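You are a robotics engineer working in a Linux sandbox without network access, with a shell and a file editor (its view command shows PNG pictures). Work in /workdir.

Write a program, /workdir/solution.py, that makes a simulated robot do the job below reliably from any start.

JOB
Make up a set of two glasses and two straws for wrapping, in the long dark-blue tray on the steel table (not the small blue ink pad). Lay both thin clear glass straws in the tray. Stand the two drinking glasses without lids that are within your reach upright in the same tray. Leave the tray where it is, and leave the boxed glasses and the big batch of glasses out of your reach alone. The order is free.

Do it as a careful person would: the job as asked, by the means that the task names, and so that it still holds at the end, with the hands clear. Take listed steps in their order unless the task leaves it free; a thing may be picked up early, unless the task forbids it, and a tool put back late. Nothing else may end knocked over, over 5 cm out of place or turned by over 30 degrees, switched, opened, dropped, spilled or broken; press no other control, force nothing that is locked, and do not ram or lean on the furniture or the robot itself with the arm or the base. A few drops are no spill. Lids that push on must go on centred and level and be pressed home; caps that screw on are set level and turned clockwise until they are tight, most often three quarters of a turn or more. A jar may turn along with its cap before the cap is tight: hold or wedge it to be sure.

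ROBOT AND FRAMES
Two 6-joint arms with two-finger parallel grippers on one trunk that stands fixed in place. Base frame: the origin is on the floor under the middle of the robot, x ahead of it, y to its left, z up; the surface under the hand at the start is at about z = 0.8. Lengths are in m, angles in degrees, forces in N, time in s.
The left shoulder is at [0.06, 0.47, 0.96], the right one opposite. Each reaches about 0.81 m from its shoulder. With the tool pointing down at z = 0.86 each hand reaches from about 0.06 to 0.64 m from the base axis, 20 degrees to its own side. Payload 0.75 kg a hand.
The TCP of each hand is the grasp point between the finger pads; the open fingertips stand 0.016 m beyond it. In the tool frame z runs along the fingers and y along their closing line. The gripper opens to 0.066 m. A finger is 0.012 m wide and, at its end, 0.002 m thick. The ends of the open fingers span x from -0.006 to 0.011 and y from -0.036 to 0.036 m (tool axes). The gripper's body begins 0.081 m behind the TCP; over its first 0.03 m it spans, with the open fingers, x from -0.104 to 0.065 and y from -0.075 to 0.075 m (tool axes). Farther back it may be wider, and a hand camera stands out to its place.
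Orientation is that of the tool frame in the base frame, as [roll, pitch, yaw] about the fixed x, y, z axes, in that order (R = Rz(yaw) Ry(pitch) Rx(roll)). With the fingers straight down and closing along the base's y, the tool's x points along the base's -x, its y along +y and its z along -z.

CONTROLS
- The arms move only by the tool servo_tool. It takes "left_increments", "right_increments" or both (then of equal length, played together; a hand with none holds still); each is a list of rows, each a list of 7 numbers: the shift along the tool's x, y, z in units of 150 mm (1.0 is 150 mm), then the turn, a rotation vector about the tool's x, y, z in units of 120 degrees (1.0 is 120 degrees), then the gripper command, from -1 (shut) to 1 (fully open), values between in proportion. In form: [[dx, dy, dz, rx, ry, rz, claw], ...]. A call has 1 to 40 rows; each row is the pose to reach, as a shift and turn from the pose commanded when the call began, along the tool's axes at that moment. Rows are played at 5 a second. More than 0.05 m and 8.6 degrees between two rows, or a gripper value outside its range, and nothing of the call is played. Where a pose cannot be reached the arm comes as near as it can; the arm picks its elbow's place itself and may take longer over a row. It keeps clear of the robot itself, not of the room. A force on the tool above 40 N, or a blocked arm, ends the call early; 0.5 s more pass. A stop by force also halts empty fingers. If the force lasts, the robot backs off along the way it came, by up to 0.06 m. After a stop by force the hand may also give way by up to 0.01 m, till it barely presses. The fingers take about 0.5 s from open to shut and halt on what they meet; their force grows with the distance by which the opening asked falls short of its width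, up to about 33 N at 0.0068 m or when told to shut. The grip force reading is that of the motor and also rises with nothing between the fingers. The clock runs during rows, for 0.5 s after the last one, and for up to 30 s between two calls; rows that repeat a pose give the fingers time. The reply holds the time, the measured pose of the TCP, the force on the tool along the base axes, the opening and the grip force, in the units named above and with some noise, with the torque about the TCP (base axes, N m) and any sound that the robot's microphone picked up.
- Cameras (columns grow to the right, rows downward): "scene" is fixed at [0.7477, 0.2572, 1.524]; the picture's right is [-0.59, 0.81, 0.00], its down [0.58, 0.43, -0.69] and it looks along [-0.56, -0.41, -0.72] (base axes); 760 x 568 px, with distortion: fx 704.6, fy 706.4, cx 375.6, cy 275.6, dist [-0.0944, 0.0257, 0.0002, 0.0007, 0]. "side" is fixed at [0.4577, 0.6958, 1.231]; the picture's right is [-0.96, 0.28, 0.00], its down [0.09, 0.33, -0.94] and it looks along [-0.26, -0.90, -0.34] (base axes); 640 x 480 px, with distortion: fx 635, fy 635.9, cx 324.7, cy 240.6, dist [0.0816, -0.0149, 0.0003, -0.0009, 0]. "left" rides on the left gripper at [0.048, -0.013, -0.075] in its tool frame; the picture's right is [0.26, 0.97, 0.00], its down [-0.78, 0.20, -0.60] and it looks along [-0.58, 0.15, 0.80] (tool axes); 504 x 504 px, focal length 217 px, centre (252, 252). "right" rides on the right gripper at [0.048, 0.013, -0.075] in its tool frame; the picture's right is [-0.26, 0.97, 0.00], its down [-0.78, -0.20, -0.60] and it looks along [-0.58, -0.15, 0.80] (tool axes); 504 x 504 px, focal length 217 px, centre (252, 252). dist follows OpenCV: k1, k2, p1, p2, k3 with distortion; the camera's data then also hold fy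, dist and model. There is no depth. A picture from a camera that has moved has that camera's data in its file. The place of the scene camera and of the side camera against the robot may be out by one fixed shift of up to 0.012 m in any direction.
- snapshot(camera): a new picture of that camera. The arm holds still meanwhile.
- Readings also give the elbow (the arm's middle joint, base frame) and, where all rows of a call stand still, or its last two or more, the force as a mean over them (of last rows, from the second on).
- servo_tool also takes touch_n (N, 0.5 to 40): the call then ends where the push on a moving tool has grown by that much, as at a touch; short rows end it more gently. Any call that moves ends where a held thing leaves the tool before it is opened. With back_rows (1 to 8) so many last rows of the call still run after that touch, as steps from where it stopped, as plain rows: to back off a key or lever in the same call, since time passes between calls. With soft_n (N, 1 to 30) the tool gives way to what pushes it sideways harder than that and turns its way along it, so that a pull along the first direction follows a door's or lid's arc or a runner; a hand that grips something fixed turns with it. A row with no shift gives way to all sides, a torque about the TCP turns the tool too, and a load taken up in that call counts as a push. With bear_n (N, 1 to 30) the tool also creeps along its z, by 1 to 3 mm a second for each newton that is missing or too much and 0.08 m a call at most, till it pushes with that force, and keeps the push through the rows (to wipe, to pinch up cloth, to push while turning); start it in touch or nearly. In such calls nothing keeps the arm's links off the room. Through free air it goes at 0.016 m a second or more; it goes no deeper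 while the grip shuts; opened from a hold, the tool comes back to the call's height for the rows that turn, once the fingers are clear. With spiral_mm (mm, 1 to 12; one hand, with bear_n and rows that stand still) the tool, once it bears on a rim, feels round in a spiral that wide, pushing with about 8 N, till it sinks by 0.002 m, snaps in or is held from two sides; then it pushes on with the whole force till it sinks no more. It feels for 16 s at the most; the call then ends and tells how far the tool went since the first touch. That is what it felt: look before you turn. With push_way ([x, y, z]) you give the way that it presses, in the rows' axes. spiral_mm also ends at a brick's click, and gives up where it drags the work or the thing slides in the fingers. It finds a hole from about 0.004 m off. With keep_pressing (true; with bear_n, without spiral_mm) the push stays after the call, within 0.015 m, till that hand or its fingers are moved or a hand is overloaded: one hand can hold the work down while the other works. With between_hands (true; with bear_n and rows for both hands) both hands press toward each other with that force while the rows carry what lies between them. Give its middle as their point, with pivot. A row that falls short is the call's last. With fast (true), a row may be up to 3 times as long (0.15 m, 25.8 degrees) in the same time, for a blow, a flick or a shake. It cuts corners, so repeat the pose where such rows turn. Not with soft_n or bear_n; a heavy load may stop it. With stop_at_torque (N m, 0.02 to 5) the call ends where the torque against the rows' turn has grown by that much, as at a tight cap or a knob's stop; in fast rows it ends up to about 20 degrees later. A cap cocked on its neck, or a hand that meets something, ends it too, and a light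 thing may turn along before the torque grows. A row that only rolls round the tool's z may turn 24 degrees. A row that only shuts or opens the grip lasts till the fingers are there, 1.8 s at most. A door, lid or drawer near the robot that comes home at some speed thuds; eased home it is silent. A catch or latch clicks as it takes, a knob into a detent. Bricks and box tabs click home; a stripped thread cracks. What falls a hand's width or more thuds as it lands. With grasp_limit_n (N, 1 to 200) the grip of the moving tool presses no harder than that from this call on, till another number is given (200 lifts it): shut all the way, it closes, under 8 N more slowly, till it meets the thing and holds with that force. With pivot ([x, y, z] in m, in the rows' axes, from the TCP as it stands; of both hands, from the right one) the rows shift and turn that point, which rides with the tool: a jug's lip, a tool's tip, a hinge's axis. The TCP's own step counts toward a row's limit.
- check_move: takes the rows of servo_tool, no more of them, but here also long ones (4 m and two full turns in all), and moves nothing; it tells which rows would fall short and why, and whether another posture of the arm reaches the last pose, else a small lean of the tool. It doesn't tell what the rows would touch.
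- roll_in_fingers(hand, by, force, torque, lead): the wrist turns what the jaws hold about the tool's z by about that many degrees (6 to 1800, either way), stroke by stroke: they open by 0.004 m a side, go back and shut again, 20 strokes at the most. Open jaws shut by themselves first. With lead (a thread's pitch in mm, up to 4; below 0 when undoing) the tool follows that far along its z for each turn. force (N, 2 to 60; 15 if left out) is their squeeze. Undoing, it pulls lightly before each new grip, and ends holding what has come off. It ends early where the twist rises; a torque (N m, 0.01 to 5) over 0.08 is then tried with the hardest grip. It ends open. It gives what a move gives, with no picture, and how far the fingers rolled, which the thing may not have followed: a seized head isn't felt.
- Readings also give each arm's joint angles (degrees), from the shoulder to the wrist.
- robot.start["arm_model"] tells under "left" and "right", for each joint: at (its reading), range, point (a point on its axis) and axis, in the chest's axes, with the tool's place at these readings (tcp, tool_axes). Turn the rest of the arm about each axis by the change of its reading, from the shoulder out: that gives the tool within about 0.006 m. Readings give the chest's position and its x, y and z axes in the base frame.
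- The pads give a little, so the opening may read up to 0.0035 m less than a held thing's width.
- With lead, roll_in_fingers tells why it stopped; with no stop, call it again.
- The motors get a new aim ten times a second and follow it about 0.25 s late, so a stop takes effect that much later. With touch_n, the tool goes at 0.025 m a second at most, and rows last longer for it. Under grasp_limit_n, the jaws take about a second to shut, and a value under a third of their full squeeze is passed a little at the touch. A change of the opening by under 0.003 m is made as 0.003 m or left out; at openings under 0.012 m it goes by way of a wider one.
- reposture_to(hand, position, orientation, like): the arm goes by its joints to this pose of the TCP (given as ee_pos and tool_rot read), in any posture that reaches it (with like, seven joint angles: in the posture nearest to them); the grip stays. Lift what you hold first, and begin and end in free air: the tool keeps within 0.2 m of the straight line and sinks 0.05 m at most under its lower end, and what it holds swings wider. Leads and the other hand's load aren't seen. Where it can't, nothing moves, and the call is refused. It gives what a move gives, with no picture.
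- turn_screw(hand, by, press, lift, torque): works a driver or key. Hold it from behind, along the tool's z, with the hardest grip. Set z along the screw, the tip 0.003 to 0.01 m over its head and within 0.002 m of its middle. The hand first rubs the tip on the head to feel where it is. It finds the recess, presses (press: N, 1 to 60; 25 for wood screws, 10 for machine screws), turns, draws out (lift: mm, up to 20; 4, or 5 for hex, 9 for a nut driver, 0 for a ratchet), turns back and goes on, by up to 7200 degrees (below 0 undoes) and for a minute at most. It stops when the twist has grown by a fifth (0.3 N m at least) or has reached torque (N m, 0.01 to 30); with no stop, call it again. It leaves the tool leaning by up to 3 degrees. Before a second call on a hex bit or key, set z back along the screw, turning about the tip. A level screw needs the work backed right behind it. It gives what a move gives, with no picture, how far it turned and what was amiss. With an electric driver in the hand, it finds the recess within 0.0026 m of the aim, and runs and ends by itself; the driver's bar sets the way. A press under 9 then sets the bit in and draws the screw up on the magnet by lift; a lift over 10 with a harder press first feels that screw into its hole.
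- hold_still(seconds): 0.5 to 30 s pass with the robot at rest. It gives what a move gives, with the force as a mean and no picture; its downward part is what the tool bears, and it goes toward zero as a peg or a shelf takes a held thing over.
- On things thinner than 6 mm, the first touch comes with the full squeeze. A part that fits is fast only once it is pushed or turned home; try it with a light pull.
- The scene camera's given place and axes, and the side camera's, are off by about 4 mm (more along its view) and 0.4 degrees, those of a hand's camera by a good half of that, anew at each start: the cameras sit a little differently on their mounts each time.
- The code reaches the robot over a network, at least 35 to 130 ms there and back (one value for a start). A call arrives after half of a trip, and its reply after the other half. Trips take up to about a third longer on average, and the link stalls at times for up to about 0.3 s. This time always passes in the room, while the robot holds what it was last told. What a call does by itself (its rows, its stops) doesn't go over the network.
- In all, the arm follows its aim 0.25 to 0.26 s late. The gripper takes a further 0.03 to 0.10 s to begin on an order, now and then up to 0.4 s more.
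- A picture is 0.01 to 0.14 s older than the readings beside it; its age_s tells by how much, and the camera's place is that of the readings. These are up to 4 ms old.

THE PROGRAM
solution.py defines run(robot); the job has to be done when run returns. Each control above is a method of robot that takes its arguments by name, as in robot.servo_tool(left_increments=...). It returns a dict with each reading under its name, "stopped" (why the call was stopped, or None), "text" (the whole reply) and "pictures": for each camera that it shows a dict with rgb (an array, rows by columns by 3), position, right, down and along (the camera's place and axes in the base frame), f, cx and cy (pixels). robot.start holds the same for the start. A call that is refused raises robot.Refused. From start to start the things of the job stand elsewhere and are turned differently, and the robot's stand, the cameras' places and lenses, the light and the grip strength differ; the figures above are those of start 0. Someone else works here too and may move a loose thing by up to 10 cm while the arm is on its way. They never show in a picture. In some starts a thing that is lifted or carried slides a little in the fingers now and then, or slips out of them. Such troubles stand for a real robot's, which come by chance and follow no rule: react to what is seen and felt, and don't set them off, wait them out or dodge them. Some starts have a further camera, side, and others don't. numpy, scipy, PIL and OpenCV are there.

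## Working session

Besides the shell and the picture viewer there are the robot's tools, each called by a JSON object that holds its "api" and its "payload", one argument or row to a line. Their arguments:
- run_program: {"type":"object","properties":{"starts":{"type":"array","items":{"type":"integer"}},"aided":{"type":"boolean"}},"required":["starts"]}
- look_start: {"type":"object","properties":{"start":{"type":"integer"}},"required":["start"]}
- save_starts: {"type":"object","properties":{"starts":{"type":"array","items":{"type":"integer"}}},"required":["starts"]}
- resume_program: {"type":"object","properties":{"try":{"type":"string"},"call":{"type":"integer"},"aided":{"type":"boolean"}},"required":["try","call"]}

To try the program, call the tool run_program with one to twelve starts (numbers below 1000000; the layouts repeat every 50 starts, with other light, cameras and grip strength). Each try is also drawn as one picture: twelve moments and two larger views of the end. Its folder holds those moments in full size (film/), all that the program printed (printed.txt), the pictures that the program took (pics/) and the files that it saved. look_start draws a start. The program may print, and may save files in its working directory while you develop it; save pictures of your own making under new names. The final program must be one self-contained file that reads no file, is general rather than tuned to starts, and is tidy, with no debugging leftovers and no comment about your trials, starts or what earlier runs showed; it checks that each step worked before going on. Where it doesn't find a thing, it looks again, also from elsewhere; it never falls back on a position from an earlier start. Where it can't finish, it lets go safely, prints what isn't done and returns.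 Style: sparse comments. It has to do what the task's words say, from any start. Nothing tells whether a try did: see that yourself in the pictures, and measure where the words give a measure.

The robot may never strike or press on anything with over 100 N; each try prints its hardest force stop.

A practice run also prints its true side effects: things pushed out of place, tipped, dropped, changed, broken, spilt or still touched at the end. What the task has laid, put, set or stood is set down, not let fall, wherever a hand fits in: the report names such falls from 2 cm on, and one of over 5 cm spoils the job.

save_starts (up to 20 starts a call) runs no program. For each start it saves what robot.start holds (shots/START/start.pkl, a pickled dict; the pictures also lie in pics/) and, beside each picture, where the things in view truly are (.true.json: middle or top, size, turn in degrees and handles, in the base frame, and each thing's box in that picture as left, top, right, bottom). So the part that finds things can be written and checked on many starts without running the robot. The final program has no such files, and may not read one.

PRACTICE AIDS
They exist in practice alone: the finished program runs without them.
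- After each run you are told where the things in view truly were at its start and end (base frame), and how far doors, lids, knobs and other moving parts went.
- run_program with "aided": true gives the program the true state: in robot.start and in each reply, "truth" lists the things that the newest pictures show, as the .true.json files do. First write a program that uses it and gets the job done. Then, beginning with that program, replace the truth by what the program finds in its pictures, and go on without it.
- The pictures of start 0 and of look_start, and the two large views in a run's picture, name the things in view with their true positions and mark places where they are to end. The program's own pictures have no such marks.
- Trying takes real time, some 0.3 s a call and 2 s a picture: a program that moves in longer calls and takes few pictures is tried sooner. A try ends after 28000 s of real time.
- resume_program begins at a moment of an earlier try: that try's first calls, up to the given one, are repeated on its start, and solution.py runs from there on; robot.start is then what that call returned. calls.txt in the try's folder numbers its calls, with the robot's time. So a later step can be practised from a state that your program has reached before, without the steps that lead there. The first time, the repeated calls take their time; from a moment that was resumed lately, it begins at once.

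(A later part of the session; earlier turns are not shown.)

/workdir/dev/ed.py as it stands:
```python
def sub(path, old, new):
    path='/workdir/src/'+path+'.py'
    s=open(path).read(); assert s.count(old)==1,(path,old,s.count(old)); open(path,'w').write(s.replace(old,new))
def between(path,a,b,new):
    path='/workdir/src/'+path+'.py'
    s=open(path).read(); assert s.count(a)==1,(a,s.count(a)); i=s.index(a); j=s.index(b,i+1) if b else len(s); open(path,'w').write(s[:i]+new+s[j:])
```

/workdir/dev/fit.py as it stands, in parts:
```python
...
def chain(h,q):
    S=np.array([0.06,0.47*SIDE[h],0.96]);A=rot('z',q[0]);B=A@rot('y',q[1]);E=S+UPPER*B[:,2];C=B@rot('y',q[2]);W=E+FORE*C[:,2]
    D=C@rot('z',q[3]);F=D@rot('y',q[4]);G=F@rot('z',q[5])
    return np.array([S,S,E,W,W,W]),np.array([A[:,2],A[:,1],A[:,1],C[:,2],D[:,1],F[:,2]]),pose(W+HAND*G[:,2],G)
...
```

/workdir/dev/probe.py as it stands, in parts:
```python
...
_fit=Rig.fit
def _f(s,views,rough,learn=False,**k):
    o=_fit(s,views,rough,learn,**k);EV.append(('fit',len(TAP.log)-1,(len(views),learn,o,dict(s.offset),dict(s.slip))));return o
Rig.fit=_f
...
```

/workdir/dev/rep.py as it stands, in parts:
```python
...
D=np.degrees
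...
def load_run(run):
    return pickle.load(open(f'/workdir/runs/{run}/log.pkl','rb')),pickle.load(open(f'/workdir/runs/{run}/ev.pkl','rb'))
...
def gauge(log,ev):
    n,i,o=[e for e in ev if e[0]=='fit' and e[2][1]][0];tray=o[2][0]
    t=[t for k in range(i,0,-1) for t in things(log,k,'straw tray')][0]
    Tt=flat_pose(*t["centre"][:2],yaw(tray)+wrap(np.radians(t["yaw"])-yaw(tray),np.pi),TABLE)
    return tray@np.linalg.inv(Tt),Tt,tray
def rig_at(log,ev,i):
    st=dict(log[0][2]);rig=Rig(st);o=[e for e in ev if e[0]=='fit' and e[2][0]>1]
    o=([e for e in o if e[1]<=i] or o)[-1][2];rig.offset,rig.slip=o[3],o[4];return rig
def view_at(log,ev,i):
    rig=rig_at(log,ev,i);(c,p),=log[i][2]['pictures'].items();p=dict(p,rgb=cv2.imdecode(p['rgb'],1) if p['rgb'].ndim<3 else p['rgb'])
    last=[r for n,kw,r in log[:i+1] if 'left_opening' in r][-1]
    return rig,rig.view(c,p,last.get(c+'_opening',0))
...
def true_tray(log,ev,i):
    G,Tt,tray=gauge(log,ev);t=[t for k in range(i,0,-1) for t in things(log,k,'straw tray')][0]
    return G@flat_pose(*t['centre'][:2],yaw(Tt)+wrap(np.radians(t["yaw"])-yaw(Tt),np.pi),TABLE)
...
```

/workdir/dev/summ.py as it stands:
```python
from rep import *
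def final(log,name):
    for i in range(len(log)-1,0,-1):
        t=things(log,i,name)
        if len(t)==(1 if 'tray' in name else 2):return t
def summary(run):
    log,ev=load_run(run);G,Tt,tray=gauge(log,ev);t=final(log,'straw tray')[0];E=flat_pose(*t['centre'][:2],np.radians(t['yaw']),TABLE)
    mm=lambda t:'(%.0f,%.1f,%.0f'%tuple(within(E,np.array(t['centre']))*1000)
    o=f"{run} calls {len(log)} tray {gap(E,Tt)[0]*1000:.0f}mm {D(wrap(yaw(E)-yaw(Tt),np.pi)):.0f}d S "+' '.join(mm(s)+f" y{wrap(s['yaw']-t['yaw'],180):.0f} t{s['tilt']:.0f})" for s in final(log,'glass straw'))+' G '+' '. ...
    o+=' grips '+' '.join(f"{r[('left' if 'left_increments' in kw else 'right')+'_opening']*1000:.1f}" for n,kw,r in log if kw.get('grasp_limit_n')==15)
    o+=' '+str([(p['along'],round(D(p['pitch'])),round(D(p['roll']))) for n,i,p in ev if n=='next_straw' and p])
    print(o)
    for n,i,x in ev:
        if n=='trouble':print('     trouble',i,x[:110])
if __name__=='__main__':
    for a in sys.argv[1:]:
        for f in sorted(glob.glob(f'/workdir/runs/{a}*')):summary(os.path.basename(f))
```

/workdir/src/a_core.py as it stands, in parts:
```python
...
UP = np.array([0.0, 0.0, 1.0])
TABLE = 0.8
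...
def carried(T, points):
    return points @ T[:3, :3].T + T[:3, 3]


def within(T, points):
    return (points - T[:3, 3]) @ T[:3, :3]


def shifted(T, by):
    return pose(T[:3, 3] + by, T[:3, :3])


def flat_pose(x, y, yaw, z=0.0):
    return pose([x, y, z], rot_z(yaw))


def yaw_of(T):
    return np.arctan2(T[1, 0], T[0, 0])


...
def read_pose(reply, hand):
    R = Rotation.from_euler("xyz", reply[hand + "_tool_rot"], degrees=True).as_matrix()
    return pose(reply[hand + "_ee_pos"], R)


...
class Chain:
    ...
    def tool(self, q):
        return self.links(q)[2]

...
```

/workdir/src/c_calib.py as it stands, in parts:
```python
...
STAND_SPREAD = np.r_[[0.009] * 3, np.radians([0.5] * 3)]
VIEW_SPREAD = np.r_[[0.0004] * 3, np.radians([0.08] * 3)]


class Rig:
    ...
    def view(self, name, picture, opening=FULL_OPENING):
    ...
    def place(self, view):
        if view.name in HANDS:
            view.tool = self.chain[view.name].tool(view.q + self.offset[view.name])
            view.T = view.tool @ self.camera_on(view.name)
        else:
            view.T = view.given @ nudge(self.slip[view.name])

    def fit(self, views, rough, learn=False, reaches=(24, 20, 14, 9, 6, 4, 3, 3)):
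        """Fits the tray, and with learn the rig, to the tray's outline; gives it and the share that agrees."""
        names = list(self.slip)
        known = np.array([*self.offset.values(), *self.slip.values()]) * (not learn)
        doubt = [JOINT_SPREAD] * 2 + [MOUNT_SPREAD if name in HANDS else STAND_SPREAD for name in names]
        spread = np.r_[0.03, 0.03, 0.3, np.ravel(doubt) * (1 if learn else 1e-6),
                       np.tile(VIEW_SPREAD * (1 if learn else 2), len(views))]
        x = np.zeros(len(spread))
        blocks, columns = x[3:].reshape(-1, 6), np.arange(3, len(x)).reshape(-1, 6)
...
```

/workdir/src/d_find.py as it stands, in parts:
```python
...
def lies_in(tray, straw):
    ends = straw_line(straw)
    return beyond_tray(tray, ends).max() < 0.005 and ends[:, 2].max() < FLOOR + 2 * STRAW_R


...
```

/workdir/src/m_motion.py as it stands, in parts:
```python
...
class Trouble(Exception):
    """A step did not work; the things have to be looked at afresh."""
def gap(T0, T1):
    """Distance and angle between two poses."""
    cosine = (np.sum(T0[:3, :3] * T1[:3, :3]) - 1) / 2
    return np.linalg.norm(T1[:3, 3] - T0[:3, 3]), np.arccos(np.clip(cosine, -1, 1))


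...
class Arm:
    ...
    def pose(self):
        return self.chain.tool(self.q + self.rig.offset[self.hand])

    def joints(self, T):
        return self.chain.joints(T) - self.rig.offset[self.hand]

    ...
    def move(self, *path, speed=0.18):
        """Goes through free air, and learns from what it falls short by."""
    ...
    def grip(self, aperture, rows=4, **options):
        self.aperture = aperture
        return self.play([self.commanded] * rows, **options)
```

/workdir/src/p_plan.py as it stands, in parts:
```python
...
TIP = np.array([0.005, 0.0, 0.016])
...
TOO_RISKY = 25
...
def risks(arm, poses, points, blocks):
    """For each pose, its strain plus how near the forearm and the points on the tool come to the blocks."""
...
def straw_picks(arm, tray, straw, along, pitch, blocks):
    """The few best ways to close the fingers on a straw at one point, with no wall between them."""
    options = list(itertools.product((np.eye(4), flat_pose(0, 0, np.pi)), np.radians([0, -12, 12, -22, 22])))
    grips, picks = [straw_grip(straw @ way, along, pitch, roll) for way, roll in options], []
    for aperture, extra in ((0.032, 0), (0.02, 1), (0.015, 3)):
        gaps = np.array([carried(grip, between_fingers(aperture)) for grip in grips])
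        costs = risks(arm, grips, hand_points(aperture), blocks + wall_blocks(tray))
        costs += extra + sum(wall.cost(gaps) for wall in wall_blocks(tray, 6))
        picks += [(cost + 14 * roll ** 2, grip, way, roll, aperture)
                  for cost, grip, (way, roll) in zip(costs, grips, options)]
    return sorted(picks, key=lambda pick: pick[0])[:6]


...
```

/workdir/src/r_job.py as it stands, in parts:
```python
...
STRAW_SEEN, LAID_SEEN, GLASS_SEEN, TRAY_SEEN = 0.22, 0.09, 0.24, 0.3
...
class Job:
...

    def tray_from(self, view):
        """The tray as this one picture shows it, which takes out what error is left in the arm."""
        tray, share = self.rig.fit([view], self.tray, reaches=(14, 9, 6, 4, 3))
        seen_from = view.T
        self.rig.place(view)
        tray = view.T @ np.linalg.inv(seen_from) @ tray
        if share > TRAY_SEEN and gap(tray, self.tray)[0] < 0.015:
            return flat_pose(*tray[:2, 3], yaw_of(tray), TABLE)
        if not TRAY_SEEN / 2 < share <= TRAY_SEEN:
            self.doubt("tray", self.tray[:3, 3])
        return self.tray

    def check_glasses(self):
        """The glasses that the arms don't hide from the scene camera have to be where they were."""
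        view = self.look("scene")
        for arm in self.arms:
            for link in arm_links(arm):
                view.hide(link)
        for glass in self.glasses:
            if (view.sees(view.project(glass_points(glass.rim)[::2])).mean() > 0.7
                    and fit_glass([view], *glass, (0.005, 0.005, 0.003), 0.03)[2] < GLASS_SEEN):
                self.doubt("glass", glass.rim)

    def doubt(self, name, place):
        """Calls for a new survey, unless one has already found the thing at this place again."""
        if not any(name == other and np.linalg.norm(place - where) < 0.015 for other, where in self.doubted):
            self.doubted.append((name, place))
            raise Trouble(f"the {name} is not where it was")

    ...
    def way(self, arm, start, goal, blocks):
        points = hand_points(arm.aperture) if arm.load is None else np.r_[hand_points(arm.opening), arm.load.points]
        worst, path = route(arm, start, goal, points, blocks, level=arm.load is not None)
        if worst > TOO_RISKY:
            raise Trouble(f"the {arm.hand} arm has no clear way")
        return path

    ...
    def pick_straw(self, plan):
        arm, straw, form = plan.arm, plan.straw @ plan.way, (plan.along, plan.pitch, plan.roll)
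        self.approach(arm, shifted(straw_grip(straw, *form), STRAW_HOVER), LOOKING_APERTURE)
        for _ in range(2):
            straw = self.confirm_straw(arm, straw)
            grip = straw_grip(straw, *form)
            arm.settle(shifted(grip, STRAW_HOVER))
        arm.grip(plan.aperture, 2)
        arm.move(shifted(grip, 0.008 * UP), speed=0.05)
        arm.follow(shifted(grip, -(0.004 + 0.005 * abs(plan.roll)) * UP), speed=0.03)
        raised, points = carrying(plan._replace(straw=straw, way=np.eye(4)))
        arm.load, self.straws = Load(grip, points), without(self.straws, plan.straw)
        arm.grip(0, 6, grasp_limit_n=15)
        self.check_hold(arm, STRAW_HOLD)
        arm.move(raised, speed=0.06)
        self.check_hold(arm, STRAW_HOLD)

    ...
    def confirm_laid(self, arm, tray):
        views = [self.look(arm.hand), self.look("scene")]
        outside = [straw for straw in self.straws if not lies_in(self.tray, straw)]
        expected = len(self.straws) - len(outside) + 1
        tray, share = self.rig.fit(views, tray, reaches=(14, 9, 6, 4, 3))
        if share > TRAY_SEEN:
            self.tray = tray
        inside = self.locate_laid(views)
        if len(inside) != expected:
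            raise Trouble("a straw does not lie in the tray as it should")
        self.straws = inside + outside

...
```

```bash
cd /workdir/dev; python summ.py 029; python rep.py 029_start36; cat ../runs/029_start36/printed.txt | tail -30
```

```text
029_start31 calls 235 tray 15mm -2d S (-4,46.5,8 y1 t65) (3,-36.4,8 y1 t90) G (204,106.6,74 t0) (-154,248.4,74 t0) grips 7.0 6.8 6.8 6.8 [(0, 30, 0), (-0.05, 10, 0), (-0.05, 10, 12), (-0.05, 10, 12)]
     trouble 78 dropped
     trouble 134 the tray is not where it was
029_start34 calls 278 tray 4mm 2d S (-2,43.1,8 y-3 t30) (3,-46.1,8 y3 t122) G (-195,-167.3,74 t0) (175,-56.1,74 t0) grips 6.6 6.9 6.6 6.9 [(-0.05, 10, -12), (-0.05, 10, 0), (-0.05, 10, 0), (-0.05, 10, -12), (-0.05, 0, -12)]
     trouble 57 dropped
     trouble 99 the straw is not where it was
     trouble 150 the tray is not where it was
029_start35 calls 221 tray 2mm 0d S (0,-43.7,8 y-2 t30) (0,44.6,8 y1 t2) G (263,122.5,74 t0) (-108,242.4,74 t0) grips 6.7 6.7 7.1 [(-0.03, 20, 0), (-0.05, 20, 0), (-0.05, 20, 0), (-0.03, 10, 0)]
     trouble 52 dropped
     trouble 97 the straw is not where it was
029_start36 calls 290 tray 1mm 0d S (88,215.6,4 y-47 t0) (-7,203.6,4 y-5 t150) G (205,87.7,74 t0) (-151,197.7,74 t0) grips 6.7 6.7 6.7 6.7 [(-0.05, 0, 0), (-0.05, 10, 0), (-0.05, 10, 0), (-0.05, 10, 0), (-0.05, 10, 0)]
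     trouble 53 dropped
     trouble 106 the left arm has no clear way
     trouble 156 the left arm has no clear way
     trouble 206 the left arm has no clear way
     trouble 252 the straw is not where it was
029_start37 calls 321 tray 16mm 2d S (-2,38.1,8 y1 t30) (1,-47.1,8 y-2 t11) G (-195,1.8,74 t0) (176,-36.2,74 t0) grips 6.8 6.8 0.0 7.0 6.8 [(-0.03, 10, -12), (-0.05, 0, 0), (-0.03, 10, 0), (-0.03, 0, 0), (-0.03, 0, 0), (-0.03, 10, 0)]
     trouble 74 dropped
     trouble 123 the left hand does not hold what it should
     trouble 169 the straw is not where it was
     trouble 221 the tray is not where it was
029_start39 calls 192 tray 2mm 0d S (2,46.4,8 y0 t0) (16,-39.0,8 y3 t8) G (-147,-275.1,74 t0) (232,-143.7,74 t0) grips 6.6 6.6 [(-0.05, 30, 0), (-0.05, 10, -12), (-0.05, 10, -12)]
     trouble 53 dropped
     trouble 95 the straw is not where it was
== 029_start36
40 fit 18 learn=False share 0.32 d[-2 24]
40 fit 18 learn=True share 0.87 d[0 0]
40 find_glasses 0.44 [203  88] 0.43 [-151  198]
40 fit_glass str 0.47 err [-1  1 -1] t0.5/0 guess [-1  0 -2] t0.0/0
40 fit_glass str 0.66 err [ 1  1 -2] t0.2/0 guess [ 0  0 -2] t0.0/0
40 straws_in_tray 0.00 [27 55] -0.00 [20 50]
40 straws_at 0.48 [ 24 193] 0.39 [ 81 219]
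40 survey s[ 40 174]z4 s[ 83 216]z4 g[204  88]t0 g[-151  200]t0 laid 0 standing 0
40 next_straw cost=0.891 arm=left straw=[ 40 174] along=-0.05 pitch=0 roll=0 aperture=0.032 lane=-1 facing=-1
42 fit_glass str 0.53 err [-2  3  2] t0.3/0 guess [-1  0  0] t0.0/0
42 fit_glass str 0.38 err [1 2 2] t0.5/0 guess [1 1 0] t0.0/0
43 refit_straw confirm_straw str 0.48 share 0.77 err [-5 0 0.6] guess err [-1 -1 0.6]
45 refit_straw confirm_straw str 0.45 share 0.77 err [-3 0 0.7] guess err [-1 0 0.6]
53 trouble dropped
92 find_glasses 0.44 [204  87] 0.43 [-152  199]
92 fit_glass str 0.46 err [-1  0 -2] t0.5/0 guess [-2 -1 -2] t0.0/0
92 fit_glass str 0.65 err [ 1  0 -2] t0.1/0 guess [ 0  0 -2] t0.0/0
92 straws_in_tray -0.00 [ 40 -54] 0.00 [ 33 -50]
92 straws_at 0.45 [ -9 200] 0.40 [ 81 221]
92 straws_at 0.25 [ 79 219] 0.23 [ -1 198]
92 leaning_straw 0.00 [ 79 219]
92 leaning_straw 0.00 [ -1 198]
92 leaning_straw 0.00 [ -9 200]
92 leaning_straw 0.00 [ 81 221]
92 survey s[ -9 200]z4 s[ 81 221]z4 g[204  88]t0 g[-152  199]t0 laid 0 standing 0
92 next_straw cost=17.648 arm=left straw=[ -9 200] along=-0.05 pitch=10 roll=0 aperture=0.032 lane=-1 facing=-1
94 fit_glass str 0.52 err [-2  2  2] t0.4/0 guess [0 0 0] t0.0/0
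94 fit_glass str 0.38 err [1 2 2] t0.6/0 guess [1 1 0] t0.0/0
95 refit_straw confirm_straw str 0.41 share 0.71 err [-1 -0 -0.2] guess err [-1 -0 -0.3]
99 refit_straw confirm_straw str 0.40 share 0.71 err [-1 0 0.5] guess err [-1 -0 -0.2]
106 trouble the left arm has no clear way
146 find_glasses 0.46 [204  86] 0.42 [-152  199]
146 fit_glass str 0.52 err [-1 -1 -2] t0.3/0 guess [-2 -1 -2] t0.0/0
146 fit_glass str 0.63 err [ 1  1 -2] t0.2/0 guess [ 0  0 -2] t0.0/0
146 straws_in_tray 0.00 [-17  55] 0.00 [-10  50]
146 straws_at 0.42 [ -9 201] 0.44 [ 84 218]
146 straws_at 0.31 [ 85 213] 0.20 [  3 197]
146 leaning_straw 0.00 [ 85 213]
146 leaning_straw 0.00 [  3 197]
146 leaning_straw 0.00 [ -9 201]
146 leaning_straw 0.00 [ 82 221]
146 survey s[ 82 221]z4 s[ -9 201]z4 g[204  87]t0 g[-152  200]t0 laid 0 standing 0
146 next_straw cost=18.337 arm=left straw=[ -9 201] along=-0.05 pitch=10 roll=0 aperture=0.032 lane=1 facing=-1
148 fit_glass str 0.53 err [-2  3  2] t0.3/0 guess [-1 -1  0] t0.0/0
148 fit_glass str 0.37 err [1 1 2] t0.6/0 guess [1 1 0] t0.0/0
149 refit_straw confirm_straw str 0.41 share 0.73 err [-2 1 1.5] guess err [-1 -1 0.2]
151 refit_straw confirm_straw str 0.35 share 0.72 err [2 -0 0.5] guess err [-1 1 1.5]
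156 trouble the left arm has no clear way
196 find_glasses 0.47 [203  87] 0.41 [-151  198]
196 fit_glass str 0.51 err [-2  0 -1] t0.2/0 guess [-2 -1 -2] t0.0/0
196 fit_glass str 0.65 err [ 1  0 -2] t0.2/0 guess [ 0  0 -2] t0.0/0
196 straws_in_tray 0.00 [-8 56] -0.00 [-1 50]
196 straws_at 0.41 [-10 201] 0.43 [ 86 220]
196 straws_at 0.25 [ 85 215] 0.24 [ -3 198]
196 leaning_straw 0.00 [ 85 215]
196 leaning_straw 0.00 [ -3 198]
196 leaning_straw 0.00 [ -9 201]
196 leaning_straw 0.00 [ 88 218]
196 survey s[ 88 218]z4 s[ -9 201]z4 g[203  87]t0 g[-151  200]t0 laid 0 standing 0
196 next_straw cost=19.298 arm=left straw=[ -9 201] along=-0.05 pitch=10 roll=0 aperture=0.032 lane=-1 facing=-1
198 fit_glass str 0.53 err [-3  2  2] t0.4/0 guess [-2  0  0] t0.0/0
198 fit_glass str 0.37 err [1 1 2] t0.6/0 guess [1 1 0] t0.0/0
199 refit_straw confirm_straw str 0.39 share 0.77 err [-1 1 2.1] guess err [-1 -1 0.0]
201 refit_straw confirm_straw str 0.37 share 0.73 err [-3 -1 0.4] guess err [-1 1 2.1]
206 trouble the left arm has no clear way
246 find_glasses 0.47 [203  86] 0.41 [-151  199]
246 fit_glass str 0.50 err [-2  0 -1] t0.3/0 guess [-2 -1 -2] t0.0/0
246 fit_glass str 0.62 err [ 1  0 -2] t0.2/0 guess [ 1  0 -2] t0.0/0
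246 straws_in_tray 0.00 [-7 56] 0.00 [-2 51]
246 straws_at 0.45 [-10 203] 0.39 [ 80 224]
246 straws_at 0.26 [ 84 217] 0.24 [ -1 200]
246 leaning_straw 0.00 [ 84 217]
246 leaning_straw 0.00 [ -1 200]
246 leaning_straw 0.00 [-10 203]
246 leaning_straw 0.00 [ 83 221]
246 survey s[-10 203]z4 s[ 83 221]z4 g[203  87]t0 g[-151  200]t0 laid 0 standing 0
246 next_straw cost=20.104 arm=left straw=[-10 203] along=-0.05 pitch=10 roll=0 aperture=0.032 lane=1 facing=-1
248 fit_glass str 0.54 err [-2  3  2] t0.3/0 guess [-2 -1  0] t0.0/0
248 fit_glass str 0.38 err [1 2 2] t0.6/0 guess [1 1 0] t0.0/0
249 refit_straw confirm_straw str 0.35 share 0.75 err [2 -1 -0.7] guess err [-2 -1 -0.6]
252 refit_straw confirm_straw str 0.41 share 0.54 err [-36 -20 -42.7] guess err [-2 -1 -0.7]
252 trouble the straw is not where it was
289 find_glasses 0.45 [203  86] 0.39 [-151  198]
289 fit_glass str 0.45 err [-1  0 -2] t0.6/0 guess [-3 -1 -2] t0.0/0
289 fit_glass str 0.61 err [ 1  1 -3] t0.1/0 guess [ 0  0 -2] t0.0/0
289 straws_in_tray -0.00 [-4 57] 0.00 [ 1 50]
289 straws_at 0.44 [-10 203] 0.43 [ 85 220]
289 straws_at 0.30 [ 84 218] 0.20 [ -3 201]
289 leaning_straw 0.00 [ 84 218]
289 leaning_straw 0.00 [ -3 201]
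289 leaning_straw 0.00 [-10 204]
289 leaning_straw 0.00 [ 85 220]
289 survey s[-10 204]z4 s[ 85 220]z4 g[204  87]t0 g[-152  200]t0 laid 0 standing 0
drop 1 1
Looking afresh: dropped.
Looking afresh: the left arm has no clear way.
Looking afresh: the left arm has no clear way.
Looking afresh: the left arm has no clear way.
Looking afresh: the straw is not where it was.
Not done: 2 straws and 2 glasses are not in the tray.
```

```bash
cd /workdir/dev; python rep.py 029_start31 70 140 | cut -c1-200; python rep.py 029_start34 95 152 | cut -c1-200
```

```text
== 029_start31
70 refit_straw confirm_straw str 0.43 share 0.67 err [-12 0 -0.2] guess err [6 0 -0.3]
71     pick_straw l n2 tip [ 84 199  35] op 32.2 F10 
72     pick_straw l n6 tip [ 85 198   8] op 32.2 F7 
73     pick_straw l n5 tip [ 85 197   1] op 32.2 F17 
74     pick_straw l n6 tip [ 84 200   1] op 6.8 F17 s(29,190,4 y12)
75     pick_straw l n6 tip [ 85 200  34] op 6.7 F16 s(31,190,39 y12 t3)
76     lay_straw l n14 tip [19 69 36] op 6.7 F21 s(-28,44,42 y28 t6)
77     lay_straw l n3 tip [19 69 36] op 12.6 F4 s(-4,44,8 y1 t31) s(-2,-29,8 y14 t97)
78     lay_straw l n3 tip [19 70 36] op 0.0 F3 s(-3,-29,8 y14 t92)
78 trouble dropped
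79     let_go l n4 tip [20 69 36] op 24.0 F11 
80     let_go l n8 tip [18 68 83] op 24.0 F8 
117 find_glasses 0.44 [-151  241] 0.38 [203  86]
117 fit_glass str 0.65 err [ 1  0 -1] t0.3/0 guess [ 1  0 -2] t0.0/0
117 fit_glass str 0.57 err [ 0 -1 -2] t0.2/0 guess [ 0 -1 -2] t0.0/0
117 straws_in_tray 0.32 [-4 44] 0.20 [ -1 -29]
117 survey s[-4 44]z8 s[ -1 -29]z8 g[-151  241]t0 g[203  86]t0 laid 1 standing 0
117 next_straw cost=1.641 arm=left straw=[ -1 -29] along=-0.05 pitch=10 roll=12 aperture=0.032 lane=-1 facing=-1
118     approach l n19 tip [ 44 -19  40] op 38.0 F24 
119 fit_glass str 0.56 err [4 4 2] t1.7/0 guess [0 0 0] t0.0/0
120 refit_straw confirm_straw str 0.39 share 0.91 err [-1 2 -0.3] guess err [1 -1 0.3]
121     pick_straw l n2 tip [ 45 -12  39] op 38.0 F28 
122     pick_straw l n2 tip [ 48 -15  39] op 38.0 F25 
123     pick_straw l n2 tip [ 46 -14  38] op 38.0 F22 
124 refit_straw confirm_straw str 0.40 share 0.91 err [-1 2 -0.4] guess err [1 2 -0.3]
125     pick_straw l n2 tip [ 45 -15  37] op 38.0 F21 
126     pick_straw l n2 tip [ 47 -15  39] op 38.0 F28 
127     pick_straw l n2 tip [ 47 -15  39] op 33.0 F25 
128     pick_straw l n6 tip [ 46 -16  13] op 33.0 F6 
129     pick_straw l n6 tip [ 45 -17   9] op 32.9 F14 s(-5,43,8 y1 t31) s(-4,-30,8 y14 t92) t(-3,-2,11 y0)
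130     pick_straw l n6 tip [ 44 -16   7] op 6.8 F9 s(-3,38,8 y0 t24) s(-5,-29,8 y14 t121) t(-0,-11,11 y-2)
131     pick_straw l n6 tip [ 46 -14  34] op 6.8 F26 s(-3,39,8 y0 t24) s(-3,-27,38 y14 t122)
132     lay_straw l n7 tip [ 48 -15  35] op 6.8 F25 s(-3,-15,40 y0 t127)
134 fit 1 learn=False share 0.07 d[-1  0]
134 trouble the tray is not where it was
135     let_go l n9 tip [ 47 -16   6] op 6.8 F11 s(-3,-17,8 y1 t124)
136     let_go l n4 tip [ 48 -17   7] op 23.6 F3 s(-4,42,8 y0 t35) s(-3,-10,8 y1 t104) t(-0,-4,11 y-1)
137     let_go l n8 tip [ 48 -18  51] op 23.8 F8 s(-3,-9,8 y1 t90)
== 029_start34
96 find_glasses 0.47 [-178   53] 0.46 [185 178]
96 fit_glass str 0.66 err [-1 -1  0] t0.6/0 guess [-1 -1 -2] t0.0/0
96 fit_glass str 0.42 err [0 1 0] t0.2/0 guess [ 0  2 -2] t0.0/0
96 straws_in_tray 0.19 [  3 -15] 0.00 [  5 -20]
96 straws_at 0.51 [-44 168]
96 straws_at 0.27 [-48 167]
96 leaning_straw 0.00 [-48 167]
96 leaning_straw 0.00 [-45 168]
96 survey s[  3 -15]z8 s[-45 168]z4 g[-177   53]t0 g[186 178]t0 laid 0 standing 0
96 next_straw cost=0.015 arm=left straw=[  3 -15] along=-0.05 pitch=10 roll=0 aperture=0.032 lane=-1 facing=-1
97     approach l n19 tip [ 50 -13  41] op 37.5 F7 s(11,15,8 y0 t136)
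98 fit_glass str 0.35 err [-1  2  1] t0.4/0 guess [-1 -2  0] t0.0/0
98 fit_glass str 0.61 err [-1  1 -1] t0.3/0 guess [0 1 0] t0.0/0
99 refit_straw confirm_straw str 0.00 share 0.91 err [-8 -29 -0.2] guess err [-8 -30 -0.0]
99 trouble the straw is not where it was
136 find_glasses 0.49 [185 178] 0.46 [-178   54]
136 fit_glass str 0.53 err [ 0  2 -1] t0.2/0 guess [ 0  2 -2] t0.0/0
136 fit_glass str 0.66 err [-2 -1  0] t0.7/0 guess [ 0 -1 -2] t0.0/0
136 straws_in_tray 0.20 [12 14] -0.00 [ 6 11]
136 straws_at 0.45 [-51 166]
136 straws_at 0.26 [-46 164]
136 leaning_straw 0.00 [-46 164]
136 leaning_straw 0.00 [-51 166]
136 survey s[12 14]z8 s[-51 166]z4 g[185 178]t0 g[-177   52]t0 laid 0 standing 0
136 next_straw cost=0.015 arm=left straw=[12 14] along=-0.05 pitch=10 roll=0 aperture=0.032 lane=1 facing=-1
137     approach l n18 tip [62 15 40] op 37.8 F7 
138 fit_glass str 0.58 err [-1  1 -1] t0.2/0 guess [0 2 0] t0.0/0
138 fit_glass str 0.36 err [-1  2  1] t0.4/0 guess [-2 -2  0] t0.0/0
139 refit_straw confirm_straw str 0.32 share 0.91 err [-2 -2 -0.0] guess err [1 -1 -0.0]
140     pick_straw l n2 tip [62 11 39] op 37.8 F19 
141     pick_straw l n2 tip [62 12 39] op 37.8 F7 
142 refit_straw confirm_straw str 0.31 share 0.91 err [-2 -2 -0.0] guess err [1 -2 -0.0]
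143     pick_straw l n2 tip [61 12 39] op 30.9 F10 
144     pick_straw l n6 tip [59 13 13] op 30.9 F7 
145     pick_straw l n5 tip [59 13  4] op 30.9 F8 
146     pick_straw l n6 tip [58 13  4] op 6.9 F10 s(10,12,8 y1 t149) t(-2,-9,11 y-1)
147     pick_straw l n6 tip [60 14 33] op 6.9 F21 s(12,14,39 y0 t149)
148     lay_straw l n5 tip [49 13 35] op 6.9 F20 s(0,13,42 y0 t143)
150 fit 1 learn=False share 0.00 d[0 0]
150 trouble the tray is not where it was
151     let_go l n2 tip [48 11 45] op 6.9 F10 s(0,10,51 y1 t143)
152     let_go l n5 tip [62 12 46] op 6.9 F23 s(13,12,49 y0 t149)
```

```bash
cd /workdir/dev; python rep.py 029_start37 108 225 | grep -v -e fit_glass -e leaning_straw | cut -c1-200
```

```text
== 029_start37
113 find_glasses 0.45 [-183   16] 0.41 [186  -9]
113 straws_in_tray 0.26 [-2 46] -0.00 [-13  46]
113 straws_at 0.40 [12 74]
113 straws_at 0.36 [14 75]
113 survey s[-2 46]z8 s[ 8 74]z4 g[-184   15]t0 g[186 -10]t0 laid 1 standing 0
113 next_straw cost=4.96 arm=left straw=[ 8 74] along=-0.03 pitch=10 roll=0 aperture=0.02 lane=-1 facing=-1
114     approach l n17 tip [36 74 35] op 37.8 F8 
116 refit_straw confirm_straw str 0.46 share 0.77 err [-2 -1 0.2] guess err [5 0 0.1]
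117     pick_straw l n2 tip [38 71 34] op 37.8 F15 
118     pick_straw l n2 tip [37 72 35] op 37.8 F15 
119 refit_straw confirm_straw str 0.42 share 0.77 err [-5 -1 0.2] guess err [5 -1 0.2]
120     pick_straw l n2 tip [37 72 36] op 20.2 F10 
121     pick_straw l n6 tip [34 69 22] op 19.5 F22 s(-6,46,8 y0 t4) t(-4,-1,11 y0)
122 STOP stopped in row 8 (left hand): the force on the tool passed its limit a
122     pick_straw l n8 tip [29 65 22] op 19.8 F5 s(-10,42,8 y0 t3) t(-8,-5,11 y0)
123     pick_straw l n6 tip [29 64 23] op 0.0 F5 s(3,75,4 y-2 t6) s(-9,45,8 y0 t11) t(-6,3,11 y2)
123 trouble the left hand does not hold what it should
124     let_go l n4 tip [29 64 23] op 24.1 F1 
126     let_go l n8 tip [29 65 64] op 24.1 F10 
163 find_glasses 0.46 [186  -9] 0.46 [-184   17]
163 straws_in_tray 0.26 [-9 44] 0.00 [-4 39]
163 straws_at 0.31 [26 73]
163 straws_at 0.21 [-1 75]
163 survey s[-9 44]z8 s[ 2 75]z4 g[185  -9]t0 g[-184   14]t0 laid 1 standing 0
163 next_straw cost=6.057 arm=left straw=[ 2 75] along=-0.03 pitch=0 roll=0 aperture=0.02 lane=-1 facing=1
164     approach l n27 tip [-29  76  33] op 38.1 F8 
166 refit_straw confirm_straw str 0.33 share 0.77 err [-2 1 -0.2] guess err [1 0 -0.2]
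167     pick_straw l n2 tip [-27  75  32] op 38.1 F3 
168     pick_straw l n2 tip [-27  74  34] op 38.1 F7 
169 refit_straw confirm_straw str 0.36 share 0.62 err [37 1 -0.2] guess err [1 1 -0.2]
169 trouble the straw is not where it was
206 find_glasses 0.48 [-184   17] 0.44 [187  -9]
206 straws_in_tray 0.25 [-9 45] 0.00 [-4 39]
206 straws_at 0.31 [25 73]
206 straws_at 0.32 [-2 76]
206 survey s[-9 45]z8 s[ 1 75]z4 g[-183   15]t0 g[187  -9]t0 laid 1 standing 0
206 next_straw cost=6.026 arm=left straw=[ 1 75] along=-0.03 pitch=0 roll=0 aperture=0.02 lane=-1 facing=1
207     approach l n27 tip [-31  78  35] op 38.5 F8 
209 refit_straw confirm_straw str 0.31 share 0.60 err [36 -29 2.3] guess err [2 0 -0.3]
210     pick_straw l n2 tip [-29  76  33] op 38.5 F12 
211     pick_straw l n2 tip [-31  74  34] op 38.5 F7 
212     pick_straw l n2 tip [-29  75  34] op 38.5 F22 
213 refit_straw confirm_straw str 0.36 share 0.67 err [24 2 -0.1] guess err [2 2 0.3]
214     pick_straw l n2 tip [-27  76  34] op 19.6 F6 
215     pick_straw l n6 tip [-31  74  13] op 19.2 F10 s(-10,44,8 y1 t7) t(-6,1,11 y2)
216     pick_straw l n6 tip [-31  74   0] op 19.8 F15 s(-10,39,8 y1 t2) t(-6,-6,11 y3)
217     pick_straw l n6 tip [-31  74   0] op 7.0 F19 s(3,74,4 y-2 t1)
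218     pick_straw l n7 tip [-29  75  37] op 6.9 F10 s(5,75,43 y-2 t3)
219     lay_straw l n8 tip [-34 -12  33] op 6.9 F26 s(0,-9,39 y2 t8)
221 fit 1 learn=False share 0.00 d[-6  3]
221 trouble the tray is not where it was
222     let_go l n2 tip [-33 -13  39] op 6.9 F9 s(1,-11,45 y2 t8)
223     let_go l n8 tip [-28  73  39] op 6.9 F23 s(7,73,43 y-2 t1)
224     let_go l n10 tip [-29  74   0] op 6.9 F10 s(5,74,4 y-2 t1)
225     let_go l n4 tip [-29  72   0] op 23.5 F8 s(5,74,4 y-2) s(-10,37,8 y1 t7) t(-5,-10,11 y3)
```

```bash
cd /workdir/dev; cp -r ../src ../src_bak_029; cat > z.py <<'EOF'
from ed import *
sub('r_job','''        if worst > TOO_RISKY:
            raise Trouble(f"the {arm.hand} arm has no clear way")''','''        if worst > TOO_RISKY + risks(arm, [start], points, blocks)[0]:
            raise Trouble(f"the {arm.hand} arm has no clear way")''')
between('r_job','    def tray_from(self, view):','    def check_glasses','''    def tray_from(self, view):
        """The tray as this one picture shows it, which takes out what error is left in the arm."""
        for reaches in (NEAR_REACHES, FAR_REACHES):
            tray, share = self.rig.fit([view], self.tray, reaches)
            seen_from = view.T
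            self.rig.place(view)
            tray = view.T @ np.linalg.inv(seen_from) @ tray
            if share > TRAY_SEEN and gap(tray, self.tray)[0] < 0.015:
                return flat_pose(*tray[:2, 3], yaw_of(tray), TABLE)
        if not TRAY_SEEN / 2 < share <= TRAY_SEEN:
            self.doubt("tray", self.tray[:3, 3])
        return self.tray

''')
sub('c_calib','def fit(self, views, rough, learn=False, reaches=(24, 20, 14, 9, 6, 4, 3, 3)):','def fit(self, views, rough, reaches=FAR_REACHES, learn=False):')
sub('c_calib','''np.radians([0.08] * 3)]
''','''np.radians([0.08] * 3)]
FAR_REACHES, NEAR_REACHES = (24, 20, 14, 9, 6, 4, 3, 3), (14, 9, 6, 4, 3)
''')
sub('r_job','self.rig.fit(views, tray, reaches=(14, 9, 6, 4, 3))','self.rig.fit(views, tray, NEAR_REACHES)')
sub('p_plan','''    for aperture, extra in ((0.032, 0), (0.02, 1), (0.015, 3)):''','''    # Fingers that close a long way over the tray's floor drag the tray.
    for aperture, extra in ((0.032, 3 * lies_in(tray, straw)), (0.02, 1), (0.015, 3)):''')
sub('r_job','''        arm.move(shifted(grip, 0.008 * UP), speed=0.05)
''','''        arm.move(shifted(grip, 0.008 * UP), speed=0.05)
        if arm.pose[2, 3] > grip[2, 3] + 0.016:
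            raise Trouble("the fingers do not get down beside the straw")
''')
EOF
python z.py
python - <<'EOF'
s=open('/workdir/dev/probe.py').read()
s=s.replace("def _f(s,views,rough,learn=False,**k):\n    o=_fit(s,views,rough,learn,**k)","def _f(s,views,rough,reaches=FAR_REACHES,learn=False):\n    o=_fit(s,views,rough,reaches,learn)")
open('/workdir/dev/probe.py','w').write(s)
EOF
cat lib.py | head -30
cat > z.py <<'EOF'
from rep import *
# height at the end of the first descent against the finally reached height, over all picks
out=[]
for f in sorted(glob.glob('/workdir/runs/02[4-9]*')):
    run=os.path.basename(f)
    try:log,ev=load_run(run)
    except Exception:continue
    for i,(n,kw,r) in enumerate(log):
        if kw.get('grasp_limit_n')==15:
            h='left' if 'left_increments' in kw else 'right';rig=rig_at(log,ev,i);C=rig.chain[h]
            z=[carried(C.tool(C.joints(read_pose(log[k][2],h))+rig.offset[h]),TIP)[2]*1000-800 for k in(i-2,i-1,i)]
            out.append(z)
out=np.array(out);print(len(out));print(np.sort(out[:,0]).round(0));print(np.sort(out[:,1]).round(0))
for run,i in(('029_start31',133),('029_start34',149),('029_start37',220),('028_start32',114)):
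    log,ev=load_run(run);rig,v=view_at(log,ev,i);G,Tt,tray=gauge(log,ev)
    for R in(NEAR_REACHES,FAR_REACHES):
        t,share=rig.fit([v],tray,R);s=v.T;rig.place(v);t=v.T@np.linalg.inv(s)@t
        print(run,v.name,round(share,2),within(tray,t[:3,3])*1000,within(tray,true_tray(log,ev,i)[:3,3])*1000)
EOF
python z.py
```

```text
import glob,pickle,sys
exec(''.join(open(f).read() for f in sorted(glob.glob('/workdir/src/[a-y]_*.py'))))
from sheet import loadlog,sheet
np.set_printoptions(suppress=True,linewidth=200,precision=2)
def run_views(run,rig=None):
    log=loadlog(run);rig=rig or Rig(log[0][2]);V=[];last=None
    for i,(n,kw,r) in enumerate(log):
        if 'left_opening' in r:last=r
        for c,p in r.get('pictures',{}).items():
            v=rig.view(c,p,last.get(c+'_opening',0));v.truth=r.get('truth');v.index=i;v.tag=kw.get('tag');v.reply=last;V.append(v)
    return rig,V,log
def truth(V,name):
    out={}
    for v in V:
        for t in v.truth or []:
            if t['name']==name and 'centre' in t: out[tuple(t['centre'])]=t
    return list(out.values())
def show(v,gamma=.7): return (255*(v.rgb[...,::-1]/255)**gamma).astype(np.uint8).copy()
def dots(im,uv,col,k=1):
    for p in uv:
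        if np.abs(p).max()<5000: cv2.circle(im,tuple((((p+.5)*k-.5)*16).astype(int)),12,col,-1,cv2.LINE_AA,4)
RUNS=[f'007_start{s}' for s in(0,5,6,10,16,17,20,25,31,35)]
def calibrated(run,count=None):
    rig,V,log=run_views(run);n=len(log[0][2]['pictures']);sub=V[n:][:count];tray,ag=rig.fit(sub,find_tray(sub),learn=True)
    t=truth(V[:n+3],'straw tray')[0];ty=np.arctan2(tray[1,0],tray[0,0])
    G=tray@np.linalg.inv(flat_pose(*t['centre'][:2],ty+wrap(np.radians(t['yaw'])-ty,np.pi),TABLE))
    for v in V[n+len(sub):]:rig.place(v)
    return rig,V,sub,tray,G
def draw_glass(v,T,rim,axis):
    im=show(v)
100
[ 5.  6.  6.  7.  7.  7.  7.  7.  8.  8.  8.  8.  8.  8.  8.  8.  8.  8.  8.  8.  8.  8.  8.  8.  8.  8.  8.  9.  9.  9.  9.  9.  9.  9.  9.  9.  9.  9.  9.  9.  9.  9.  9.  9.  9.  9.  9.  9.  9.
  9.  9.  9.  9. 10. 10. 10. 10. 10. 10. 10. 10. 10. 10. 10. 10. 10. 10. 10. 10. 10. 10. 10. 10. 10. 11. 11. 11. 11. 11. 11. 11. 11. 11. 12. 12. 12. 12. 13. 13. 13. 13. 13. 14. 14. 18. 19. 20. 21.
 22. 30.]
[-1. -1. -1. -1. -1. -1. -1. -1. -1. -0. -0. -0. -0. -0. -0.  0.  0.  0.  0.  0.  0.  0.  0.  0.  0.  1.  1.  1.  1.  1.  1.  1.  1.  1.  1.  1.  1.  1.  1.  1.  2.  2.  2.  2.  2.  2.  2.  2.  2.
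  3.  3.  3.  3.  3.  3.  3.  3.  3.  3.  3.  3.  3.  3.  3.  4.  4.  4.  4.  4.  4.  4.  4.  4.  4.  4.  4.  4.  4.  4.  5.  5.  5.  6.  6.  6.  6.  6.  6.  7.  7.  7.  7.  7.  8.  9.  9.  9. 10.
 22. 23.]
029_start31 left 0.0 [ 0. -0.  0.] [ -0.3 -11.    0. ]
029_start31 left 0.18 [ 2.  -6.4  0.2] [ -0.3 -11.    0. ]
029_start34 left 0.0 [-0. -0. -0.] [-2. -9.  0.]
029_start34 left 0.31 [-2.3 -8.9  0.2] [-2. -9.  0.]
029_start37 left 0.69 [ 0.1 -5.1  0.4] [-6. -6.  0.]
029_start37 left 0.52 [ 0.4 -7.4  0.6] [-6. -6.  0.]
028_start32 left 0.25 [-2.  0. -0.] [-1. -9.  0.]
028_start32 left 0.65 [-2.2 -8.9  0.3] [-1. -9.  0.]
```

```bash
cd /workdir/dev; cat > z.py <<'EOF'
from rep import *
for f in sorted(glob.glob('/workdir/runs/02[4-9]*')):
    run=os.path.basename(f)
    try:log,ev=load_run(run)
    except Exception:continue
    for i,(n,kw,r) in enumerate(log):
        if kw.get('grasp_limit_n')==15:
            h='left' if 'left_increments' in kw else 'right';rig=rig_at(log,ev,i);C=rig.chain[h]
            z=[carried(C.tool(C.joints(read_pose(log[k][2],h))+rig.offset[h]),TIP)[2]*1000-800 for k in(i-3,i-2,i-1,i)]
            p=[o for n,k,o in ev if n=='next_straw' and k<i][-1]
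            if z[1]>12.5 or z[2]>6.5:print(run,i,np.round(z),r[h+'_opening'],p['along'],round(D(p['pitch'])),round(D(p['roll'])),p['aperture'],(p['straw'][2,3]*1000-800).round(),round(D(C.joints(read_pose(r,h))[2])),np.linalg.norm(log[i-1][2][h+'_ft_force']).round())
EOF
python z.py
```

```text
024_start12 122 [45. 19.  8.  6.] 0.0099 -0.05 10 0 0.032 19.0 59 9.0
024_start12 177 [46. 18.  6.  6.] 0.0099 -0.05 20 0 0.032 19.0 66 9.0
024_start12 235 [45. 20.  7.  8.] 0.0102 -0.03 10 0 0.032 18.0 64 22.0
024_start12 289 [48. 21.  9.  7.] 0.0102 -0.03 10 0 0.032 19.0 62 6.0
024_start13 112 [37. 11. 10.  6.] 0.0067 -0.05 10 22 0.032 4.0 64 29.0
024_start8 49 [36. 12.  7.  3.] 0.0067 -0.03 20 22 0.032 4.0 76 22.0
025_start1 87 [35.  8.  7.  4.] 0.0068 -0.03 10 12 0.032 4.0 70 25.0
027_start36 75 [36. 10.  7.  4.] 0.0067 -0.03 10 -12 0.032 4.0 85 26.0
029_start31 52 [38. 14.  3.  3.] 0.007 0 30 0 0.032 4.0 79 13.0
029_start31 130 [39. 13.  9.  7.] 0.0068 -0.05 10 12 0.032 8.0 47 14.0
029_start31 185 [40. 10.  9.  6.] 0.0068 -0.05 10 12 0.032 8.0 51 11.0
029_start34 146 [39. 13.  4.  4.] 0.0069 -0.05 10 0 0.032 8.0 71 8.0
029_start34 203 [39. 14.  7.  5.] 0.0066 -0.05 10 -12 0.032 8.0 62 18.0
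029_start35 148 [54. 30. 23. 23.] 0.0067 -0.05 20 0 0.015 17.0 69 14.0
029_start37 123 [36. 22. 22. 23.] 0.0 -0.03 10 0 0.02 4.0 88 5.0
029_start37 217 [34. 13. -0. -0.] 0.007 -0.03 0 0 0.02 4.0 67 15.0
029_start37 271 [34. 13.  1.  1.] 0.0068 -0.03 10 0 0.032 4.0 89 17.0
029_start39 49 [36. 13.  4.  4.] 0.0066 -0.05 30 0 0.032 4.0 99 15.0
```

```bash
cd /workdir/dev; cat > z.py <<'EOF'
from rep import *
rows=[]
for f in sorted(glob.glob('/workdir/runs/02[56]*')):
    run=os.path.basename(f);log,ev=load_run(run);G,Tt,tray=gauge(log,ev)
    for n,i,o in ev:
        if n!='tray_from':continue
        while 'scene' in log[i][2]['pictures'] or not log[i][2]['pictures']:i-=1
        rig,v=view_at(log,ev,i);tt=true_tray(log,ev,i);r=[]
        for R in(NEAR_REACHES,FAR_REACHES):
            t,share=rig.fit([v],tray,R);s=v.T;rig.place(v);t=v.T@np.linalg.inv(s)@t
            r+=[share,*(within(tt,t[:3,3])[:2]*1000)]
        rows.append(r)
        if np.abs(np.subtract(r[:3],r[3:])).max()>1 or abs(r[0]-r[3])>.1 or r[0]<.35:print(run,i,log[i][1]['tag'],np.round(r[0],2),np.round(r[1:3],1),np.round(r[3],2),np.round(r[4:],1))
rows=np.array(rows);print(len(rows),rows.mean(0),rows.std(0))
EOF
python z.py
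```

```text
025_start1 90 lay_straw 0.19 [0.1 3.5] 0.37 [-0.  -3.6]
025_start1 115 lay_straw 0.27 [3.6 4. ] 0.33 [3.6 4.1]
025_start13 51 lay_straw 0.32 [-0.1 -0.1] 0.37 [2.2 0.2]
025_start13 73 lay_straw 0.44 [3.1 0.8] 0.5 [4.9 0.8]
025_start20 106 lay_straw 0.0 [ 0. -0.] 0.0 [ 0. -0.]
025_start22 77 lay_straw 0.63 [-0.7  0. ] 0.42 [1.1 1.3]
026_start23 73 lay_straw 0.8 [-1.3 -1.6] 0.37 [0.2 1.1]
026_start24 91 lay_straw 0.5 [ 0.5 -0.1] 0.77 [-2.7 -0.3]
026_start24 134 move_glass 0.72 [-0.8  1. ] 0.71 [-3.7  1. ]
026_start24 173 move_glass 0.24 [-0.6  0.2] 0.24 [-0.6  0.2]
026_start24 178 move_glass 0.28 [7.2 0.1] 0.31 [7.1 0.1]
026_start24 202 move_glass 0.25 [1.7 0.9] 0.25 [1.6 0.9]
026_start24 223 move_glass 0.27 [-3.6 -0. ] 0.27 [-3.7 -0.1]
026_start24 226 move_glass 0.29 [ 1.  -0.1] 0.27 [ 1.1 -0.1]
026_start25 51 lay_straw 0.59 [0.8 1.3] 0.61 [2.8 1.1]
026_start26 51 lay_straw 0.28 [-0.5 -0.8] 0.3 [ 0.1 -0.9]
026_start26 114 lay_straw 0.7 [0.4 0.5] 0.44 [2.  1.6]
026_start28 53 lay_straw 0.53 [ 0.6 -1.5] 0.72 [0.8 1.5]
026_start28 76 lay_straw 0.65 [0.7 1.1] 0.55 [ 0.5 -2. ]
026_start29 76 lay_straw 0.18 [0.  1.6] 0.19 [0.  1.5]
026_start30 91 lay_straw 0.34 [0.3 0.9] 0.34 [0.3 0.9]
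87 [0.6 0.8 0.4 0.6 0.9 0.4] [0.2 1.5 1.3 0.2 1.7 1.4]
```

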